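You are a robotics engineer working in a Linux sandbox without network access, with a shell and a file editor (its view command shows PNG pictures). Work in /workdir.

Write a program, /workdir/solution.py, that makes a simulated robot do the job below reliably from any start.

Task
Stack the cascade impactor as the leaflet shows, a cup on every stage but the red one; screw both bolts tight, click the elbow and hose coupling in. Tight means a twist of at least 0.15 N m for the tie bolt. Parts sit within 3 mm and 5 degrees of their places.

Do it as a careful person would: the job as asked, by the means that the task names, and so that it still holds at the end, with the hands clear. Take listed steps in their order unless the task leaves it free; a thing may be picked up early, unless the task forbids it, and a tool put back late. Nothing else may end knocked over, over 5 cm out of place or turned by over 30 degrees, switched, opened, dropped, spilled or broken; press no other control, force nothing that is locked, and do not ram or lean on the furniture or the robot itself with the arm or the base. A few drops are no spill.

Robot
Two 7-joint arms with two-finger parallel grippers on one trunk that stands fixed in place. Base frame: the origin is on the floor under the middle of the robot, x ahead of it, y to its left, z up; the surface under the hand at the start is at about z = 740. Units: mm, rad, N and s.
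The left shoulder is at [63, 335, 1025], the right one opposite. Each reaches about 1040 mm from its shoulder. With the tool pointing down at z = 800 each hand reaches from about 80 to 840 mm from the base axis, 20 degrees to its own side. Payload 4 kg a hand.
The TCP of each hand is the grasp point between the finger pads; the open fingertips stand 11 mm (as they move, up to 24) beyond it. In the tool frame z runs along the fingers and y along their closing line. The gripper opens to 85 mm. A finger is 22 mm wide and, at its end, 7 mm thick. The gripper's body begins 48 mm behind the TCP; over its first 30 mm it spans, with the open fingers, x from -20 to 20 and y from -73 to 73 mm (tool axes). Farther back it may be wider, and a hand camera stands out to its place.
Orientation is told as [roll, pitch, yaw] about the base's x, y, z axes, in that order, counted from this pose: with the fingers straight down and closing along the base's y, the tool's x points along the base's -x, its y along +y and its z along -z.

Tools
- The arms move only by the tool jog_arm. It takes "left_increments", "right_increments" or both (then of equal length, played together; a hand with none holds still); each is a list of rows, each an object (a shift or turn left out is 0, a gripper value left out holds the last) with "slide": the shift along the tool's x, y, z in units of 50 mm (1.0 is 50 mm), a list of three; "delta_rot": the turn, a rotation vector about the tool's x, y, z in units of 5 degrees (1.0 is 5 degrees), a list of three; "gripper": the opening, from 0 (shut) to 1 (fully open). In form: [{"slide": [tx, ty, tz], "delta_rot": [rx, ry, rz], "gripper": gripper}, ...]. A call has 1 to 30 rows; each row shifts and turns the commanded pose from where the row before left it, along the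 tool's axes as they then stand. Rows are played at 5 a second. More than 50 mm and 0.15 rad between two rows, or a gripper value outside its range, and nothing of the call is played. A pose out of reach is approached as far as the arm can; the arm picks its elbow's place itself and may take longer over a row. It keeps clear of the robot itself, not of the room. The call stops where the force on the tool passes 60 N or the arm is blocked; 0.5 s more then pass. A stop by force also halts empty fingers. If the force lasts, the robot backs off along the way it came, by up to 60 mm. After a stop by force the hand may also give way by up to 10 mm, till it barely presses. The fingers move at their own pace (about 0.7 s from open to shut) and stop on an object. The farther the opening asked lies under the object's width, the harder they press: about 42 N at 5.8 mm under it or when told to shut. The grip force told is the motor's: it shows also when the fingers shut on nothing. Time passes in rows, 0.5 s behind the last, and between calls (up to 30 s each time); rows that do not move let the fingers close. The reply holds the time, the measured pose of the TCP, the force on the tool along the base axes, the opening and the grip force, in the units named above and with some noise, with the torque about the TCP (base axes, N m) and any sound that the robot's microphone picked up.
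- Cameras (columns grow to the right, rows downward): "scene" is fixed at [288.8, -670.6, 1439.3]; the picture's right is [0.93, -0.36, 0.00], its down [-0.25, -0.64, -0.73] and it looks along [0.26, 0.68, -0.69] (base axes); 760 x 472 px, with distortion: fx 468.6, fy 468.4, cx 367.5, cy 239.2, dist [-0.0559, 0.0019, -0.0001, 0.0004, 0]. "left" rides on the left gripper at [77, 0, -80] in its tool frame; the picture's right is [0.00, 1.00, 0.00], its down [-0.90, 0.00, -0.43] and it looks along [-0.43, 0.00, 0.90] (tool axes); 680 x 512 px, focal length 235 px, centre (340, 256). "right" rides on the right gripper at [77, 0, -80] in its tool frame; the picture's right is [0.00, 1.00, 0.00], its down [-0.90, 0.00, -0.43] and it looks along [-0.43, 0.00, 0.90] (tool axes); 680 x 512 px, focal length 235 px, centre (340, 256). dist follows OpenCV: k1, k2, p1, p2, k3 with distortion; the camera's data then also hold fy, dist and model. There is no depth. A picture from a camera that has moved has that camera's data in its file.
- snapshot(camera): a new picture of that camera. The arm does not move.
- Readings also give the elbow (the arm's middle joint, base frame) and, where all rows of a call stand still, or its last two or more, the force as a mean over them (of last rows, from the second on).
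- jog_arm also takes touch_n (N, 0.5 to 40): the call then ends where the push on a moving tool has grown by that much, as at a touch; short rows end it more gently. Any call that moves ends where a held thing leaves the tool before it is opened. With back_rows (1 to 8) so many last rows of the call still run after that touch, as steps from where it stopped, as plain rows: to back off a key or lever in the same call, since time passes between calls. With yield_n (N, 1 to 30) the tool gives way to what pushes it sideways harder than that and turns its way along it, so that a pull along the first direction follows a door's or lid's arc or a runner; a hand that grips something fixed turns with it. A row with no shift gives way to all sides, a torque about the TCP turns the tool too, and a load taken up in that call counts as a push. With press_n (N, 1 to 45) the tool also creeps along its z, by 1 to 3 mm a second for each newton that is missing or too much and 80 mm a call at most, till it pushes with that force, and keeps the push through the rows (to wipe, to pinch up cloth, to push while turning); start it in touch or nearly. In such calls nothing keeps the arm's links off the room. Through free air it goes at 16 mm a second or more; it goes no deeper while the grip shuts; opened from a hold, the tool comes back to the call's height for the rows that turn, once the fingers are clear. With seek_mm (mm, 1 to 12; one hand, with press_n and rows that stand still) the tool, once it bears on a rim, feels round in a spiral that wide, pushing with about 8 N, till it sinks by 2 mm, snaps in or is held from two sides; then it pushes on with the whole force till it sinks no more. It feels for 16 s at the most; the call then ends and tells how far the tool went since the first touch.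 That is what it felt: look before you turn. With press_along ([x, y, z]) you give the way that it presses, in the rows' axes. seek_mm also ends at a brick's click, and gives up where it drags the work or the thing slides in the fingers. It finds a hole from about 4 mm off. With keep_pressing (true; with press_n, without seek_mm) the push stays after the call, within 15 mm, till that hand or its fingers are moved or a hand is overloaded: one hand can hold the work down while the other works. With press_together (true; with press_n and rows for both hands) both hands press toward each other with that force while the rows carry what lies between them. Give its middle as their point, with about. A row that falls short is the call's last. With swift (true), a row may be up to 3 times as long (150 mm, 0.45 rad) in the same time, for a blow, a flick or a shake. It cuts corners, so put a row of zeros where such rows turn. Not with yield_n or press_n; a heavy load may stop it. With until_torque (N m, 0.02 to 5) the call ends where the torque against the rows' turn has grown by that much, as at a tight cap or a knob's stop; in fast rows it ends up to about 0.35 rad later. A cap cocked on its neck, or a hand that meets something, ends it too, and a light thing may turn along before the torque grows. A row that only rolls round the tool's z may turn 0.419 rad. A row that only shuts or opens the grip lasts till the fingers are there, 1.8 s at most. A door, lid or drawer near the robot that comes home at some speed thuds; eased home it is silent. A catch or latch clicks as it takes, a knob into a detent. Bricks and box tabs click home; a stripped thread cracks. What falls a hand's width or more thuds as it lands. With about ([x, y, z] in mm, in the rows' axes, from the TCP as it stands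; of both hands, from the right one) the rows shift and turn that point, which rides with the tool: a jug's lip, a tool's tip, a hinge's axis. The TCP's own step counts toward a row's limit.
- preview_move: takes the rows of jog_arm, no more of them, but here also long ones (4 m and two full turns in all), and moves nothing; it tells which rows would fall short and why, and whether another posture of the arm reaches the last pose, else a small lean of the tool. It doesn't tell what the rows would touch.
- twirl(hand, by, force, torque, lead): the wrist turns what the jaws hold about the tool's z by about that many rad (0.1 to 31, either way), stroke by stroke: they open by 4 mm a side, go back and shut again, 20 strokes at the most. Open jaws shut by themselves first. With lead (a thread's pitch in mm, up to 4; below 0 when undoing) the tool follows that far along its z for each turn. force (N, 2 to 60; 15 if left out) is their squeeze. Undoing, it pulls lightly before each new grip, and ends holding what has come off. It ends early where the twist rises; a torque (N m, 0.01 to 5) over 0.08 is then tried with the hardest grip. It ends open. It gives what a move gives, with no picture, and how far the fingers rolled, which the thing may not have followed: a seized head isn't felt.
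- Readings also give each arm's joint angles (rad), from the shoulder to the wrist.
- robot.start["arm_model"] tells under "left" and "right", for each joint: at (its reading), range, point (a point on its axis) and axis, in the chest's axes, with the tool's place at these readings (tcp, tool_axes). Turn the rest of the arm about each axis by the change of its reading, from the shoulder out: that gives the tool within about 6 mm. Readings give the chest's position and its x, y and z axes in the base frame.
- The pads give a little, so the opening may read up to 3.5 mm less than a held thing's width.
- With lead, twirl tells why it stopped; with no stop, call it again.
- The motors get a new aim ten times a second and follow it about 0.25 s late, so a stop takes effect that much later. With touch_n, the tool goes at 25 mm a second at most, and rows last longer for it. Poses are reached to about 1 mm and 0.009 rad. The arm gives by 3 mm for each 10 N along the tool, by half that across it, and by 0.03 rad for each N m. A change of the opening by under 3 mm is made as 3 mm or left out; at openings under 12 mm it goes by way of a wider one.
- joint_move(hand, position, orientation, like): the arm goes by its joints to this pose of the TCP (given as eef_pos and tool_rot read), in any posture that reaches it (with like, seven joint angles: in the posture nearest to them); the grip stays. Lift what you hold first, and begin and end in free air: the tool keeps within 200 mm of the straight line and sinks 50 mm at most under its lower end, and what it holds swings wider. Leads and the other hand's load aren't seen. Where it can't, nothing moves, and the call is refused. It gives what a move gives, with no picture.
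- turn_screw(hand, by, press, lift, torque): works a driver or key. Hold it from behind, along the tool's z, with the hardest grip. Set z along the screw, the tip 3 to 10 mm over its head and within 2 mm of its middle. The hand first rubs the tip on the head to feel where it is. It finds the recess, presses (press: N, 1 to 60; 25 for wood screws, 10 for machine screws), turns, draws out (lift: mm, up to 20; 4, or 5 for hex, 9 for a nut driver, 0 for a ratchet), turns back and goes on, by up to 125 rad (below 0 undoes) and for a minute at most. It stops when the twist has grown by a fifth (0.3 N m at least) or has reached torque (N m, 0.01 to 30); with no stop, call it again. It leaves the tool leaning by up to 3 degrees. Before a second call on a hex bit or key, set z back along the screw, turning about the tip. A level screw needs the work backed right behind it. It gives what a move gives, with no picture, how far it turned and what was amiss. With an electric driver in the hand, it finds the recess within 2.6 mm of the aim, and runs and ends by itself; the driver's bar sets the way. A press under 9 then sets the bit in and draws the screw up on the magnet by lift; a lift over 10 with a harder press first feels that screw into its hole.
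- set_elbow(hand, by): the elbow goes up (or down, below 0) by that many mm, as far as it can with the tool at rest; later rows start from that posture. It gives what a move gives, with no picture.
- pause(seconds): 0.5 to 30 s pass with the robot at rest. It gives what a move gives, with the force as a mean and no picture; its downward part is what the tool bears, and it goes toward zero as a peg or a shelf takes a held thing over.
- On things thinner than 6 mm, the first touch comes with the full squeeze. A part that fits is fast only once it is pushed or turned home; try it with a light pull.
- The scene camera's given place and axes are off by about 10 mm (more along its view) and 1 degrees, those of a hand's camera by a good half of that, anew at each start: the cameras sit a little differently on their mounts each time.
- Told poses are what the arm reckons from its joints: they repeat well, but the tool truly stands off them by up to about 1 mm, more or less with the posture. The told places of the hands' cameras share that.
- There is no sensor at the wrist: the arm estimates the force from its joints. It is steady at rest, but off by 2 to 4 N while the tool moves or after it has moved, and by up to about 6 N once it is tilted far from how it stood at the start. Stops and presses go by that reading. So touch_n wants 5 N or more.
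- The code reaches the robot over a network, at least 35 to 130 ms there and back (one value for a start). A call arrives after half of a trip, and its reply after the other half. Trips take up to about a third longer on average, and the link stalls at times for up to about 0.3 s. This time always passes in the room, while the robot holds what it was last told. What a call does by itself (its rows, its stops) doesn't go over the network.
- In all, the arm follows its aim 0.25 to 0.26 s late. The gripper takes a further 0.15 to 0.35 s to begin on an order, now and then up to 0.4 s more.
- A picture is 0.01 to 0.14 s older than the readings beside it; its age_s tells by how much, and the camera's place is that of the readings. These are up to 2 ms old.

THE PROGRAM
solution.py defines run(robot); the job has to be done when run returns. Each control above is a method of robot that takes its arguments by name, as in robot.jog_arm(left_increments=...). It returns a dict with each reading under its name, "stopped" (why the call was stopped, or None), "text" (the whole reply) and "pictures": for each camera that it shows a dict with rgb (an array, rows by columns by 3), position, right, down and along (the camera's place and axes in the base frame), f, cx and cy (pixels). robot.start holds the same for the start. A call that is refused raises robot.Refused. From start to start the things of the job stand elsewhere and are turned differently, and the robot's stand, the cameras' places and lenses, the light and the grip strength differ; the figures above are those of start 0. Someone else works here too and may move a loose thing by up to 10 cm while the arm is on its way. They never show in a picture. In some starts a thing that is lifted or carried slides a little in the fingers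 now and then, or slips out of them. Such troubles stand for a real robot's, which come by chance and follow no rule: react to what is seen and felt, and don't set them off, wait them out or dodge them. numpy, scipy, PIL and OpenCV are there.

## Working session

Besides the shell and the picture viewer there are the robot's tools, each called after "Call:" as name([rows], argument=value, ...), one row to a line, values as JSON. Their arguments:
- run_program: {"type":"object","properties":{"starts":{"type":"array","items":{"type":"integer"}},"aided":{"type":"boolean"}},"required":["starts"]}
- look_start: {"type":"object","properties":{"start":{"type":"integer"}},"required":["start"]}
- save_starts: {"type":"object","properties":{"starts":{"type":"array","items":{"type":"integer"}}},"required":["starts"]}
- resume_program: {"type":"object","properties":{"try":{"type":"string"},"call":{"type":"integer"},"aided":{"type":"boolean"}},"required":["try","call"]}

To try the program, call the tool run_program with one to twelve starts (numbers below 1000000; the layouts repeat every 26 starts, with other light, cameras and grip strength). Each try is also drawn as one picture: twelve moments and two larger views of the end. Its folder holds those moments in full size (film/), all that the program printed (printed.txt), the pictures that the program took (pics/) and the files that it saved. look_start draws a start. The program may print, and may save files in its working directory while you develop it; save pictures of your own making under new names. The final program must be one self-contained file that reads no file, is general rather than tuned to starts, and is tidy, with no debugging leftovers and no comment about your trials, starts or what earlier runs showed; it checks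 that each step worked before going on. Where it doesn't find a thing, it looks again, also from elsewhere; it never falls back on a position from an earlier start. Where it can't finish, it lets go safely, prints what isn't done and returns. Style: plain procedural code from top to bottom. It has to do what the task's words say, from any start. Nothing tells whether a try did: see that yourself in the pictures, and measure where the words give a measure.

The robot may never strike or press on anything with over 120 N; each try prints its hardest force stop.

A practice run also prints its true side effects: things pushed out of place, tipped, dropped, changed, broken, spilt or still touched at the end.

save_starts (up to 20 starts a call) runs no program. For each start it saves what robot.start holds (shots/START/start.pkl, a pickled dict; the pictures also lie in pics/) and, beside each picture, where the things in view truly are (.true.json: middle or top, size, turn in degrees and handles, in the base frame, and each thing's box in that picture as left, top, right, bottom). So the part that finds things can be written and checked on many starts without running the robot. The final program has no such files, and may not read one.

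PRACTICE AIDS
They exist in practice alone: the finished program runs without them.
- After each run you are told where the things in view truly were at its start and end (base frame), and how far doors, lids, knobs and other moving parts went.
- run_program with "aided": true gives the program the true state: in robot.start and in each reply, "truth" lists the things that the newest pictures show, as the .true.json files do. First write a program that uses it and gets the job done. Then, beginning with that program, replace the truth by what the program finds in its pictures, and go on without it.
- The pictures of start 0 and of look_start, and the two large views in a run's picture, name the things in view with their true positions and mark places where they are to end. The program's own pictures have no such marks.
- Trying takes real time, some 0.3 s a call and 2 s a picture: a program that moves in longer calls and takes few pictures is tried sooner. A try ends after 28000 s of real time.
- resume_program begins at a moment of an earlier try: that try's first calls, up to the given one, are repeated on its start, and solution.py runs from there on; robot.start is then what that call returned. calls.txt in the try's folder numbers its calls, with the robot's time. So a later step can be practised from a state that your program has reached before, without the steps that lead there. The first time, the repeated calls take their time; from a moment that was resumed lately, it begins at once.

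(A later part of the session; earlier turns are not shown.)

Call:
run_program(starts=[222,223,224,225,226,227,228,229,230,231,232,233])

```text
start 222: the program ran to its end; ended at 1104 s after 347 calls; force stops 0; side effects: none; picture: runs/041_start222/film.png
truly, at the start (base frame, mm): black filter stage middle [547.0, 235.0, 753.0], turned -22.0 degrees; collection cup middle [545.0, -156.0, 746.0], turned 109.0 degrees; purple jet stage middle [802.0, 262.0, 753.0], turned -61.0 degrees; collection cup middle [822.0, -203.0, 746.0], turned 113.0 degrees; blue jet stage middle [638.0, 380.0, 753.0], turned -159.0 degrees; collection cup middle [473.0, -87.0, 746.0], turned 46.0 degrees; green jet stage middle [772.0, -49.0, 753.0], turned 94.0 degrees; collection cup middle [650.0, -320.0, 746.0], turned -110.0 degrees; yellow jet stage middle [523.0, -6.0, 753.0], turned -109.0 degrees; collection cup middle [617.0, -191.0, 746.0], turned -56.0 degrees; orange jet stage middle [532.0, 361.0, 753.0], turned 117.0 degrees; collection cup middle [553.0, -319.0, 746.0], turned 108.0 degrees; red jet stage middle [511.0, 101.0, 753.0], turned -158.0 degrees; inlet cone middle [669.0, 138.0, 769.0], turned 158.0 degrees; tie bolt middle [726.0, -145.0, 838.0], turned -89.0 degrees; tie bolt middle [727.0, -205.0, 838.0], turned -89.0 degrees
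truly, at the end (base frame, mm): black filter stage middle [651.0, -20.0, 782.0], turned -82.0 degrees; purple jet stage middle [651.0, -20.0, 802.0], turned -106.0 degrees; blue jet stage middle [651.0, -19.0, 821.0], turned 156.0 degrees; green jet stage middle [651.0, -19.0, 840.0], turned 94.0 degrees; yellow jet stage middle [651.0, -19.0, 859.0], turned -124.0 degrees; orange jet stage middle [650.0, -20.0, 878.0], turned 147.0 degrees; red jet stage middle [650.0, -20.0, 897.0], turned -113.0 degrees; inlet cone middle [650.0, -20.0, 932.0], turned 90.0 degrees; tie bolt middle [650.0, 26.0, 855.0], turned -105.0 degrees; tie bolt middle [650.0, -66.0, 855.0], turned -74.0 degrees; throat elbow middle [638.0, -20.0, 984.0], turned -90.0 degrees; hose coupling middle [613.0, -84.0, 777.0], turned 53.0 degrees; parts holder middle [728.0, -230.0, 762.0], turned -89.0 degrees
The impactor is assembled.
clock 1103.7 real 2272 cpu 49

start 223: the program ran to its end; ended at 1180 s after 385 calls; force stops 0; side effects: none; picture: runs/041_start223/film.png
truly, at the start (base frame, mm): black filter stage middle [521.0, -36.0, 753.0], turned -31.0 degrees; collection cup middle [507.0, -124.0, 746.0], turned -148.0 degrees; purple jet stage middle [552.0, 146.0, 753.0], turned 86.0 degrees; collection cup middle [543.0, -420.0, 746.0], turned -80.0 degrees; blue jet stage middle [578.0, 326.0, 753.0], turned -32.0 degrees; collection cup middle [471.0, -225.0, 746.0], turned 75.0 degrees; green jet stage middle [660.0, 211.0, 753.0], turned 5.0 degrees; collection cup middle [795.0, -58.0, 746.0], turned -155.0 degrees; yellow jet stage middle [522.0, 55.0, 753.0], turned 173.0 degrees; collection cup middle [569.0, -237.0, 746.0], turned 156.0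 degrees; orange jet stage middle [466.0, 184.0, 753.0], turned 85.0 degrees; collection cup middle [559.0, -329.0, 746.0], turned 166.0 degrees; red jet stage middle [610.0, 479.0, 753.0], turned 58.0 degrees; inlet cone middle [679.0, 335.0, 769.0], turned -90.0 degrees; tie bolt middle [683.0, -158.0, 838.0], turned -73.0 degrees; tie bolt middle [701.0, -216.0, 838.0], turned -73.0 degrees
truly, at the end (base frame, mm): black filter stage middle [651.0, 30.0, 782.0], turned -16.0 degrees; purple jet stage middle [651.0, 29.0, 802.0], turned 101.0 degrees; blue jet stage middle [652.0, 29.0, 821.0], turned -62.0 degrees; green jet stage middle [652.0, 30.0, 840.0], turned -42.0 degrees; yellow jet stage middle [652.0, 30.0, 859.0], turned -172.0 degrees; orange jet stage middle [651.0, 30.0, 878.0], turned 121.0 degrees; red jet stage middle [650.0, 30.0, 897.0], turned -1.0 degrees; inlet cone middle [650.0, 30.0, 932.0], turned -90.0 degrees; tie bolt middle [650.0, 76.0, 855.0], turned -15.0 degrees; tie bolt middle [650.0, -16.0, 855.0], turned -59.0 degrees; throat elbow middle [638.0, 30.0, 984.0], turned -89.0 degrees; hose coupling middle [613.0, -34.0, 777.0], turned -83.0 degrees; basket tube middle [650.0, -500.0, 787.0], turned -90.0 degrees; parts holder middle [709.0, -240.0, 762.0], turned -73.0 degrees; top plate middle [520.0, -590.0, 753.0], turned -78.0 degrees
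green slipped out of the fingers; trying again
orange slipped out of the fingers; trying again
The impactor is assembled.
clock 1180.0 real 2352 cpu 73

start 224: the program ran to its end; ended at 1074 s after 348 calls; force stops 0; side effects: none; picture: runs/041_start224/film.png
truly, at the start (base frame, mm): black filter stage middle [466.0, 154.0, 753.0], turned 148.0 degrees; collection cup middle [482.0, 50.0, 746.0], turned -96.0 degrees; purple jet stage middle [557.0, 22.0, 753.0], turned 101.0 degrees; collection cup middle [447.0, -92.0, 746.0], turned -74.0 degrees; blue jet stage middle [526.0, -83.0, 753.0], turned 144.0 degrees; collection cup middle [453.0, -382.0, 746.0], turned 130.0 degrees; green jet stage middle [505.0, -244.0, 753.0], turned 1.0 degrees; collection cup middle [515.0, -158.0, 746.0], turned -3.0 degrees; yellow jet stage middle [797.0, 249.0, 753.0], turned -61.0 degrees; collection cup middle [800.0, -112.0, 746.0], turned -84.0 degrees; orange jet stage middle [509.0, 247.0, 753.0], turned 150.0 degrees; collection cup middle [629.0, -312.0, 746.0], turned 67.0 degrees; red jet stage middle [643.0, 269.0, 753.0], turned 30.0 degrees; inlet cone middle [683.0, 80.0, 769.0], turned -80.0 degrees; tie bolt middle [729.0, -282.0, 838.0], turned -84.0 degrees; tie bolt middle [735.0, -342.0, 838.0], turned -84.0 degrees
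truly, at the end (base frame, mm): black filter stage middle [649.0, -120.0, 782.0], turned -167.0 degrees; purple jet stage middle [650.0, -120.0, 802.0], turned 132.0 degrees; blue jet stage middle [650.0, -121.0, 821.0], turned 114.0 degrees; green jet stage middle [649.0, -121.0, 840.0], turned 1.0 degrees; yellow jet stage middle [649.0, -121.0, 859.0], turned -90.0 degrees; orange jet stage middle [649.0, -120.0, 878.0], turned 46.0 degrees; red jet stage middle [649.0, -120.0, 897.0], turned -60.0 degrees; inlet cone middle [649.0, -119.0, 932.0], turned -90.0 degrees; tie bolt middle [649.0, -74.0, 855.0], turned -90.0 degrees; tie bolt middle [649.0, -166.0, 855.0], turned -60.0 degrees; throat elbow middle [637.0, -119.0, 984.0], turned -90.0 degrees; hose coupling middle [613.0, -184.0, 777.0], turned 89.0 degrees; impactor base middle [649.0, -120.0, 758.0], turned -90.0 degrees
bolt 2 slipped out of the fingers; trying again
The impactor is assembled.
clock 1073.8 real 2206 cpu 48

start 225: the program ran to its end; ended at 1086 s after 347 calls; force stops 0; side effects: none; picture: runs/041_start225/film.png
truly, at the start (base frame, mm): black filter stage middle [539.0, 232.0, 753.0], turned -20.0 degrees; collection cup middle [604.0, -270.0, 746.0], turned -70.0 degrees; purple jet stage middle [505.0, -133.0, 753.0], turned -67.0 degrees; collection cup middle [590.0, -133.0, 746.0], turned -163.0 degrees; blue jet stage middle [789.0, 291.0, 753.0], turned 97.0 degrees; collection cup middle [613.0, -369.0, 746.0], turned 19.0 degrees; green jet stage middle [665.0, 252.0, 753.0], turned 39.0 degrees; collection cup middle [642.0, -496.0, 746.0], turned 32.0 degrees; yellow jet stage middle [558.0, -16.0, 753.0], turned -25.0 degrees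; collection cup middle [776.0, -477.0, 746.0], turned -61.0 degrees; orange jet stage middle [560.0, 341.0, 753.0], turned -123.0 degrees; collection cup middle [538.0, -367.0, 746.0], turned -33.0 degrees; red jet stage middle [606.0, 117.0, 753.0], turned 168.0 degrees; inlet cone middle [708.0, 112.0, 769.0], turned 92.0 degrees; tie bolt middle [746.0, -209.0, 838.0], turned -105.0 degrees; tie bolt middle [730.0, -267.0, 838.0], turned -105.0 degrees
truly, at the end (base frame, mm): black filter stage middle [700.0, -70.0, 782.0], turned -140.0 degrees; purple jet stage middle [700.0, -69.0, 802.0], turned -53.0 degrees; blue jet stage middle [701.0, -69.0, 821.0], turned 67.0 degrees; green jet stage middle [701.0, -69.0, 840.0], turned 68.0 degrees; yellow jet stage middle [701.0, -69.0, 859.0], turned -25.0 degrees; orange jet stage middle [700.0, -70.0, 878.0], turned 133.0 degrees; collection cup middle [700.0, -70.0, 892.0], turned 58.0 degrees; red jet stage middle [700.0, -70.0, 897.0], turned 169.0 degrees; inlet cone middle [699.0, -70.0, 932.0], turned 90.0 degrees; tie bolt middle [700.0, -24.0, 855.0], turned -105.0 degrees; tie bolt middle [700.0, -116.0, 855.0], turned -110.0 degrees; throat elbow middle [688.0, -70.0, 984.0], turned -90.0 degrees; hose coupling middle [663.0, -134.0, 777.0], turned 53.0 degrees; parts holder middle [723.0, -291.0, 762.0], turned -105.0 degrees
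The impactor is assembled.
clock 1085.5 real 2226 cpu 49

start 226: the program ran to its end; ended at 1663 s after 721 calls; force stops 0; side effects: none; picture: runs/041_start226/film.png
truly, at the start (base frame, mm): black filter stage middle [542.0, 166.0, 753.0], turned 66.0 degrees; collection cup middle [595.0, -37.0, 746.0], turned -127.0 degrees; purple jet stage middle [575.0, -125.0, 753.0], turned -171.0 degrees; collection cup middle [572.0, 53.0, 746.0], turned 78.0 degrees; blue jet stage middle [543.0, 317.0, 753.0], turned 144.0 degrees; collection cup middle [843.0, -250.0, 746.0], turned -134.0 degrees; green jet stage middle [558.0, -253.0, 753.0], turned 85.0 degrees; collection cup middle [551.0, -321.0, 746.0], turned 168.0 degrees; yellow jet stage middle [830.0, -141.0, 753.0], turned -18.0 degrees; collection cup middle [663.0, -227.0, 746.0], turned 76.0 degrees; orange jet stage middle [656.0, 221.0, 753.0], turned 13.0 degrees; collection cup middle [519.0, -462.0, 746.0], turned 154.0 degrees; red jet stage middle [734.0, 104.0, 753.0], turned 9.0 degrees; inlet cone middle [769.0, 235.0, 769.0], turned -115.0 degrees; tie bolt middle [740.0, -230.0, 838.0], turned -85.0 degrees; tie bolt middle [745.0, -290.0, 838.0], turned -85.0 degrees
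truly, at the end (base frame, mm): black filter stage middle [699.0, -70.0, 782.0], turned -39.0 degrees; purple jet stage middle [700.0, -69.0, 802.0], turned -156.0 degrees; blue jet stage middle [700.0, -70.0, 821.0], turned 39.0 degrees; green jet stage middle [700.0, -70.0, 840.0], turned 44.0 degrees; yellow jet stage middle [700.0, -70.0, 859.0], turned -3.0 degrees; orange jet stage middle [700.0, -70.0, 878.0], turned 43.0 degrees; red jet stage middle [700.0, -70.0, 897.0], turned -22.0 degrees; inlet cone middle [700.0, -70.0, 932.0], turned -90.0 degrees; tie bolt middle [700.0, -24.0, 855.0], turned -105.0 degrees; tie bolt middle [700.0, -116.0, 855.0], turned -58.0 degrees; throat elbow middle [688.0, -69.0, 984.0], turned -90.0 degrees; hose coupling middle [596.0, -296.0, 759.0], turned 138.0 degrees
bolt 2 slipped out of the fingers; trying again
coupling slipped out of the fingers; trying again
cannot find: coupling; trying again
cannot find: coupling; trying again
cannot find: coupling; trying again
cannot find: coupling; trying again
cannot find: coupling; trying again
cannot find: coupling; trying again
cannot find: coupling; trying again
cannot find: coupling; trying again
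cannot find: coupling; trying again
Stopped: coupling could not be put in its place. Not done: coupling.
clock 1663.1 real 2957 cpu 120

start 227: the program ran to its end; ended at 1088 s after 344 calls; force stops 0; side effects: none; picture: runs/041_start227/film.png
truly, at the start (base frame, mm): black filter stage middle [537.0, 238.0, 753.0], turned 3.0 degrees; collection cup middle [564.0, -527.0, 746.0], turned -162.0 degrees; purple jet stage middle [779.0, -72.0, 753.0], turned 145.0 degrees; collection cup middle [789.0, -212.0, 746.0], turned -25.0 degrees; blue jet stage middle [519.0, 350.0, 753.0], turned -139.0 degrees; collection cup middle [536.0, -306.0, 746.0], turned -137.0 degrees; green jet stage middle [582.0, 114.0, 753.0], turned -110.0 degrees; collection cup middle [515.0, -201.0, 746.0], turned -165.0 degrees; yellow jet stage middle [481.0, -106.0, 753.0], turned 129.0 degrees; collection cup middle [504.0, 84.0, 746.0], turned -96.0 degrees; orange jet stage middle [760.0, 287.0, 753.0], turned -58.0 degrees; collection cup middle [874.0, -374.0, 746.0], turned 69.0 degrees; red jet stage middle [650.0, 276.0, 753.0], turned 141.0 degrees; inlet cone middle [718.0, 132.0, 769.0], turned -26.0 degrees; tie bolt middle [687.0, -207.0, 838.0], turned -104.0 degrees; tie bolt middle [672.0, -265.0, 838.0], turned -104.0 degrees
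truly, at the end (base frame, mm): black filter stage middle [651.0, -70.0, 782.0], turned -117.0 degrees; purple jet stage middle [651.0, -70.0, 802.0], turned 160.0 degrees; blue jet stage middle [651.0, -71.0, 821.0], turned 116.0 degrees; green jet stage middle [651.0, -71.0, 840.0], turned -126.0 degrees; yellow jet stage middle [651.0, -71.0, 859.0], turned 129.0 degrees; orange jet stage middle [651.0, -70.0, 878.0], turned -87.0 degrees; red jet stage middle [650.0, -70.0, 897.0], turned 81.0 degrees; inlet cone middle [650.0, -70.0, 932.0], turned -90.0 degrees; tie bolt middle [650.0, -24.0, 855.0], turned -105.0 degrees; tie bolt middle [650.0, -116.0, 855.0], turned -75.0 degrees; throat elbow middle [638.0, -70.0, 984.0], turned -89.0 degrees; hose coupling middle [613.0, -134.0, 777.0], turned -153.0 degrees; parts holder middle [666.0, -290.0, 762.0], turned -104.0 degrees
The impactor is assembled.
clock 1087.8 real 2246 cpu 50

start 228: the program ran to its end; ended at 1212 s after 409 calls; force stops 0; side effects: none; picture: runs/041_start228/film.png
truly, at the start (base frame, mm): black filter stage middle [496.0, 64.0, 753.0], turned -144.0 degrees; collection cup middle [444.0, -62.0, 746.0], turned -36.0 degrees; purple jet stage middle [531.0, -44.0, 753.0], turned -161.0 degrees; collection cup middle [538.0, -401.0, 746.0], turned 145.0 degrees; blue jet stage middle [769.0, 276.0, 753.0], turned 147.0 degrees; collection cup middle [574.0, -265.0, 746.0], turned -9.0 degrees; green jet stage middle [782.0, 123.0, 753.0], turned -74.0 degrees; collection cup middle [494.0, -223.0, 746.0], turned -15.0 degrees; yellow jet stage middle [621.0, 328.0, 753.0], turned -52.0 degrees; collection cup middle [460.0, -340.0, 746.0],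 turned -36.0 degrees; orange jet stage middle [593.0, 102.0, 753.0], turned 121.0 degrees; collection cup middle [719.0, -469.0, 746.0], turned 107.0 degrees; red jet stage middle [651.0, 195.0, 753.0], turned 73.0 degrees; inlet cone middle [752.0, 4.0, 769.0], turned -93.0 degrees; tie bolt middle [712.0, -198.0, 838.0], turned -91.0 degrees; tie bolt middle [711.0, -258.0, 838.0], turned -91.0 degrees
truly, at the end (base frame, mm): black filter stage middle [651.0, -70.0, 782.0], turned 134.0 degrees; purple jet stage middle [651.0, -69.0, 802.0], turned -146.0 degrees; blue jet stage middle [651.0, -69.0, 821.0], turned 132.0 degrees; green jet stage middle [651.0, -69.0, 840.0], turned -60.0 degrees; yellow jet stage middle [651.0, -69.0, 859.0], turned -111.0 degrees; orange jet stage middle [651.0, -69.0, 878.0], turned 107.0 degrees; red jet stage middle [650.0, -70.0, 897.0], turned 25.0 degrees; inlet cone middle [650.0, -70.0, 932.0], turned -90.0 degrees; tie bolt middle [650.0, -24.0, 855.0], turned -105.0 degrees; tie bolt middle [650.0, -116.0, 855.0], turned -74.0 degrees; throat elbow middle [638.0, -70.0, 984.0], turned -90.0 degrees; hose coupling middle [613.0, -134.0, 777.0], turned 73.0 degrees; parts holder middle [710.0, -283.0, 762.0], turned -91.0 degrees
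black slipped out of the fingers; trying again
red slipped out of the fingers; trying again
cone slipped out of the fingers; trying again
bolt 2 slipped out of the fingers; trying again
The impactor is assembled.
clock 1211.6 real 2482 cpu 81

start 229: the program ran to its end; ended at 1116 s after 360 calls; force stops 0; side effects: none; picture: runs/041_start229/film.png
truly, at the start (base frame, mm): black filter stage middle [608.0, 313.0, 753.0], turned -177.0 degrees; collection cup middle [823.0, -211.0, 746.0], turned -1.0 degrees; purple jet stage middle [515.0, 200.0, 753.0], turned 146.0 degrees; collection cup middle [773.0, -459.0, 746.0], turned 37.0 degrees; blue jet stage middle [768.0, 339.0, 753.0], turned 47.0 degrees; collection cup middle [476.0, -264.0, 746.0], turned 19.0 degrees; green jet stage middle [552.0, -140.0, 753.0], turned 21.0 degrees; collection cup middle [585.0, -407.0, 746.0], turned 96.0 degrees; yellow jet stage middle [505.0, 307.0, 753.0], turned -90.0 degrees; collection cup middle [595.0, -316.0, 746.0], turned -125.0 degrees; orange jet stage middle [538.0, 66.0, 753.0], turned -120.0 degrees; collection cup middle [833.0, -1.0, 746.0], turned 30.0 degrees; red jet stage middle [589.0, 439.0, 753.0], turned 127.0 degrees; inlet cone middle [740.0, 173.0, 769.0], turned 93.0 degrees; tie bolt middle [687.0, -197.0, 838.0], turned -90.0 degrees; tie bolt middle [687.0, -257.0, 838.0], turned -90.0 degrees
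truly, at the end (base frame, mm): black filter stage middle [700.0, -18.0, 782.0], turned 156.0 degrees; purple jet stage middle [700.0, -18.0, 802.0], turned 73.0 degrees; blue jet stage middle [700.0, -18.0, 821.0], turned 22.0 degrees; green jet stage middle [701.0, -18.0, 840.0], turned 69.0 degrees; yellow jet stage middle [701.0, -19.0, 859.0], turned 165.0 degrees; orange jet stage middle [701.0, -18.0, 878.0], turned -134.0 degrees; red jet stage middle [701.0, -19.0, 897.0], turned 39.0 degrees; inlet cone middle [700.0, -19.0, 932.0], turned 90.0 degrees; tie bolt middle [700.0, 27.0, 855.0], turned -105.0 degrees; tie bolt middle [700.0, -65.0, 855.0], turned -75.0 degrees; throat elbow middle [689.0, -19.0, 984.0], turned -90.0 degrees; hose coupling middle [663.0, -83.0, 777.0], turned -127.0 degrees; parts holder middle [686.0, -282.0, 762.0], turned -90.0 degrees
The impactor is assembled.
clock 1116.4 real 2176 cpu 59

start 230: the program ran to its end; ended at 1095 s after 353 calls; force stops 0; side effects: none; picture: runs/041_start230/film.png
truly, at the start (base frame, mm): black filter stage middle [601.0, 404.0, 753.0], turned 41.0 degrees; collection cup middle [458.0, -254.0, 746.0], turned 162.0 degrees; purple jet stage middle [674.0, 177.0, 753.0], turned -153.0 degrees; collection cup middle [578.0, -117.0, 746.0], turned -131.0 degrees; blue jet stage middle [481.0, 392.0, 753.0], turned -13.0 degrees; collection cup middle [502.0, -415.0, 746.0], turned -1.0 degrees; green jet stage middle [471.0, -50.0, 753.0], turned 145.0 degrees; collection cup middle [439.0, -158.0, 746.0], turned -170.0 degrees; yellow jet stage middle [478.0, 104.0, 753.0], turned -99.0 degrees; collection cup middle [777.0, 36.0, 746.0], turned 175.0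 degrees; orange jet stage middle [568.0, 177.0, 753.0], turned -128.0 degrees; collection cup middle [528.0, -196.0, 746.0], turned 42.0 degrees; red jet stage middle [485.0, 302.0, 753.0], turned 127.0 degrees; inlet cone middle [731.0, 356.0, 769.0], turned 17.0 degrees; tie bolt middle [700.0, -161.0, 838.0], turned -73.0 degrees; tie bolt middle [717.0, -219.0, 838.0], turned -73.0 degrees
truly, at the end (base frame, mm): black filter stage middle [651.0, 30.0, 782.0], turned -64.0 degrees; purple jet stage middle [651.0, 30.0, 802.0], turned -154.0 degrees; blue jet stage middle [651.0, 30.0, 821.0], turned 2.0 degrees; green jet stage middle [651.0, 30.0, 840.0], turned 160.0 degrees; yellow jet stage middle [651.0, 30.0, 859.0], turned -130.0 degrees; orange jet stage middle [651.0, 30.0, 878.0], turned -143.0 degrees; red jet stage middle [650.0, 30.0, 897.0], turned 23.0 degrees; inlet cone middle [650.0, 30.0, 932.0], turned -90.0 degrees; tie bolt middle [650.0, 76.0, 855.0], turned -15.0 degrees; tie bolt middle [650.0, -16.0, 855.0], turned -59.0 degrees; throat elbow middle [638.0, 30.0, 984.0], turned -90.0 degrees; hose coupling middle [613.0, -34.0, 777.0], turned 84.0 degrees; basket tube middle [650.0, -500.0, 787.0], turned -90.0 degrees; top plate middle [520.0, -590.0, 753.0], turned -78.0 degrees; parts holder middle [724.0, -243.0, 762.0], turned -73.0 degrees
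The impactor is assembled.
clock 1095.3 real 2302 cpu 49

start 231: the program ran to its end; ended at 1091 s after 348 calls; force stops 0; side effects: none; picture: runs/041_start231/film.png
truly, at the start (base frame, mm): black filter stage middle [763.0, 396.0, 753.0], turned 128.0 degrees; collection cup middle [590.0, -101.0, 746.0], turned 106.0 degrees; purple jet stage middle [761.0, 89.0, 753.0], turned -92.0 degrees; collection cup middle [476.0, 142.0, 746.0], turned -114.0 degrees; blue jet stage middle [624.0, 480.0, 753.0], turned 66.0 degrees; collection cup middle [816.0, -256.0, 746.0], turned 145.0 degrees; green jet stage middle [525.0, 62.0, 753.0], turned 143.0 degrees; collection cup middle [449.0, -105.0, 746.0], turned 91.0 degrees; yellow jet stage middle [654.0, 248.0, 753.0], turned 124.0 degrees; collection cup middle [476.0, -356.0, 746.0], turned -65.0 degrees; orange jet stage middle [489.0, 456.0, 753.0], turned -175.0 degrees; collection cup middle [556.0, -24.0, 746.0], turned -6.0 degrees; red jet stage middle [542.0, 352.0, 753.0], turned -73.0 degrees; inlet cone middle [760.0, 242.0, 769.0], turned 114.0 degrees; tie bolt middle [691.0, -62.0, 838.0], turned -82.0 degrees; tie bolt middle [700.0, -121.0, 838.0], turned -82.0 degrees
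truly, at the end (base frame, mm): black filter stage middle [651.0, 80.0, 782.0], turned 51.0 degrees; purple jet stage middle [652.0, 79.0, 802.0], turned -108.0 degrees; blue jet stage middle [652.0, 79.0, 821.0], turned 21.0 degrees; green jet stage middle [652.0, 80.0, 840.0], turned 141.0 degrees; yellow jet stage middle [651.0, 80.0, 859.0], turned 109.0 degrees; orange jet stage middle [651.0, 80.0, 878.0], turned 140.0 degrees; red jet stage middle [650.0, 80.0, 897.0], turned -72.0 degrees; inlet cone middle [650.0, 80.0, 932.0], turned 90.0 degrees; tie bolt middle [650.0, 126.0, 855.0], turned -75.0 degrees; tie bolt middle [650.0, 34.0, 855.0], turned -75.0 degrees; throat elbow middle [638.0, 80.0, 984.0], turned -90.0 degrees; hose coupling middle [613.0, 16.0, 777.0], turned -103.0 degrees; basket tube middle [650.0, -450.0, 787.0], turned -90.0 degrees; top plate middle [520.0, -540.0, 753.0], turned -78.0 degrees; basket tube middle [650.0, -510.0, 787.0], turned -90.0 degrees; basket tube middle [710.0, -450.0, 787.0], turned -90.0 degrees
The impactor is assembled.
clock 1090.8 real 2327 cpu 48

start 232: the program ran to its end; ended at 1106 s after 343 calls; force stops 0; side effects: none; picture: runs/041_start232/film.png
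truly, at the start (base frame, mm): black filter stage middle [554.0, 341.0, 753.0], turned -103.0 degrees; collection cup middle [555.0, -120.0, 746.0], turned 0.0 degrees; purple jet stage middle [849.0, 269.0, 753.0], turned 131.0 degrees; collection cup middle [478.0, 10.0, 746.0], turned 27.0 degrees; blue jet stage middle [585.0, 455.0, 753.0], turned -75.0 degrees; collection cup middle [807.0, -248.0, 746.0], turned -91.0 degrees; green jet stage middle [542.0, 84.0, 753.0], turned -173.0 degrees; collection cup middle [450.0, 86.0, 746.0], turned -58.0 degrees; yellow jet stage middle [697.0, 444.0, 753.0], turned 42.0 degrees; collection cup middle [769.0, 61.0, 746.0], turned -168.0 degrees; orange jet stage middle [459.0, 359.0, 753.0], turned 85.0 degrees; collection cup middle [557.0, -213.0, 746.0], turned 152.0 degrees; red jet stage middle [773.0, 175.0, 753.0], turned 26.0 degrees; inlet cone middle [619.0, 210.0, 769.0], turned -155.0 degrees; tie bolt middle [702.0, -134.0, 838.0], turned -98.0 degrees; tie bolt middle [694.0, -193.0, 838.0], turned -98.0 degrees
truly, at the end (base frame, mm): black filter stage middle [651.0, 30.0, 782.0], turned -178.0 degrees; purple jet stage middle [651.0, 30.0, 802.0], turned 85.0 degrees; blue jet stage middle [651.0, 30.0, 821.0], turned -120.0 degrees; green jet stage middle [651.0, 30.0, 840.0], turned 142.0 degrees; yellow jet stage middle [651.0, 30.0, 859.0], turned -3.0 degrees; orange jet stage middle [651.0, 30.0, 878.0], turned 145.0 degrees; red jet stage middle [650.0, 30.0, 897.0], turned 11.0 degrees; inlet cone middle [649.0, 30.0, 932.0], turned -90.0 degrees; tie bolt middle [650.0, 76.0, 855.0], turned -105.0 degrees; tie bolt middle [650.0, -16.0, 855.0], turned -75.0 degrees; throat elbow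 middle [638.0, 30.0, 984.0], turned -90.0 degrees; hose coupling middle [613.0, -34.0, 777.0], turned 53.0 degrees; parts holder middle [691.0, -218.0, 762.0], turned -98.0 degrees; top plate middle [520.0, -590.0, 753.0], turned -78.0 degrees
The impactor is assembled.
clock 1106.1 real 2235 cpu 50

start 233: the program ran to its end; ended at 1168 s after 386 calls; force stops 0; side effects: none; picture: runs/041_start233/film.png
truly, at the start (base frame, mm): black filter stage middle [493.0, -18.0, 753.0], turned -110.0 degrees; collection cup middle [557.0, -287.0, 746.0], turned -114.0 degrees; purple jet stage middle [808.0, 16.0, 753.0], turned -168.0 degrees; collection cup middle [477.0, -362.0, 746.0], turned -7.0 degrees; blue jet stage middle [704.0, 182.0, 753.0], turned 30.0 degrees; collection cup middle [471.0, -264.0, 746.0], turned 71.0 degrees; green jet stage middle [523.0, 258.0, 753.0], turned 122.0 degrees; collection cup middle [548.0, 141.0, 746.0], turned 51.0 degrees; yellow jet stage middle [709.0, 366.0, 753.0], turned -1.0 degrees; collection cup middle [490.0, -148.0, 746.0], turned -146.0 degrees; orange jet stage middle [617.0, 463.0, 753.0], turned 124.0 degrees; collection cup middle [815.0, -129.0, 746.0], turned -77.0 degrees; red jet stage middle [439.0, 139.0, 753.0], turned -87.0 degrees; inlet cone middle [832.0, 259.0, 769.0], turned 90.0 degrees; tie bolt middle [686.0, -162.0, 838.0], turned -78.0 degrees; tie bolt middle [699.0, -221.0, 838.0], turned -78.0 degrees
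truly, at the end (base frame, mm): black filter stage middle [651.0, 30.0, 782.0], turned -65.0 degrees; purple jet stage middle [651.0, 29.0, 802.0], turned 147.0 degrees; blue jet stage middle [651.0, 29.0, 821.0], turned 30.0 degrees; green jet stage middle [651.0, 30.0, 840.0], turned 108.0 degrees; yellow jet stage middle [651.0, 30.0, 859.0], turned -42.0 degrees; orange jet stage middle [651.0, 30.0, 878.0], turned 65.0 degrees; red jet stage middle [650.0, 30.0, 897.0], turned -11.0 degrees; inlet cone middle [650.0, 30.0, 932.0], turned 90.0 degrees; tie bolt middle [650.0, 76.0, 855.0], turned -105.0 degrees; tie bolt middle [650.0, -16.0, 855.0], turned -59.0 degrees; throat elbow middle [638.0, 30.0, 984.0], turned -90.0 degrees; hose coupling middle [613.0, -34.0, 777.0], turned 89.0 degrees; basket tube middle [650.0, -500.0, 787.0], turned -90.0 degrees; parts holder middle [704.0, -245.0, 762.0], turned -78.0 degrees; top plate middle [520.0, -590.0, 753.0], turned -78.0 degrees
the fingers did not close on cup 4; trying again
yellow slipped out of the fingers; trying again
yellow did not go into its place; trying again
The impactor is assembled.
clock 1167.9 real 2299 cpu 67
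```

```bash
cd /workdir; ls runs | tail -30; wc -l dev/p1.py dev/p2.py dev/p3.py; ls runs/041_226* | head -50; tail -40 runs/041_226*/log.txt
```

```text
038_start62
038_start63
038_start64
039_start204
039_start63
039_start64
040_start210
040_start211
040_start212
040_start213
040_start214
040_start215
040_start216
040_start217
040_start218
040_start219
040_start220
040_start221
041_start222
041_start223
041_start224
041_start225
041_start226
041_start227
041_start228
041_start229
041_start230
041_start231
041_start232
041_start233
  579 dev/p1.py
  447 dev/p2.py
  607 dev/p3.py
 1633 totalls: cannot access 'runs/041_226*': No such file or directory
tail: cannot open 'runs/041_226*/log.txt' for reading: No such file or directory
```

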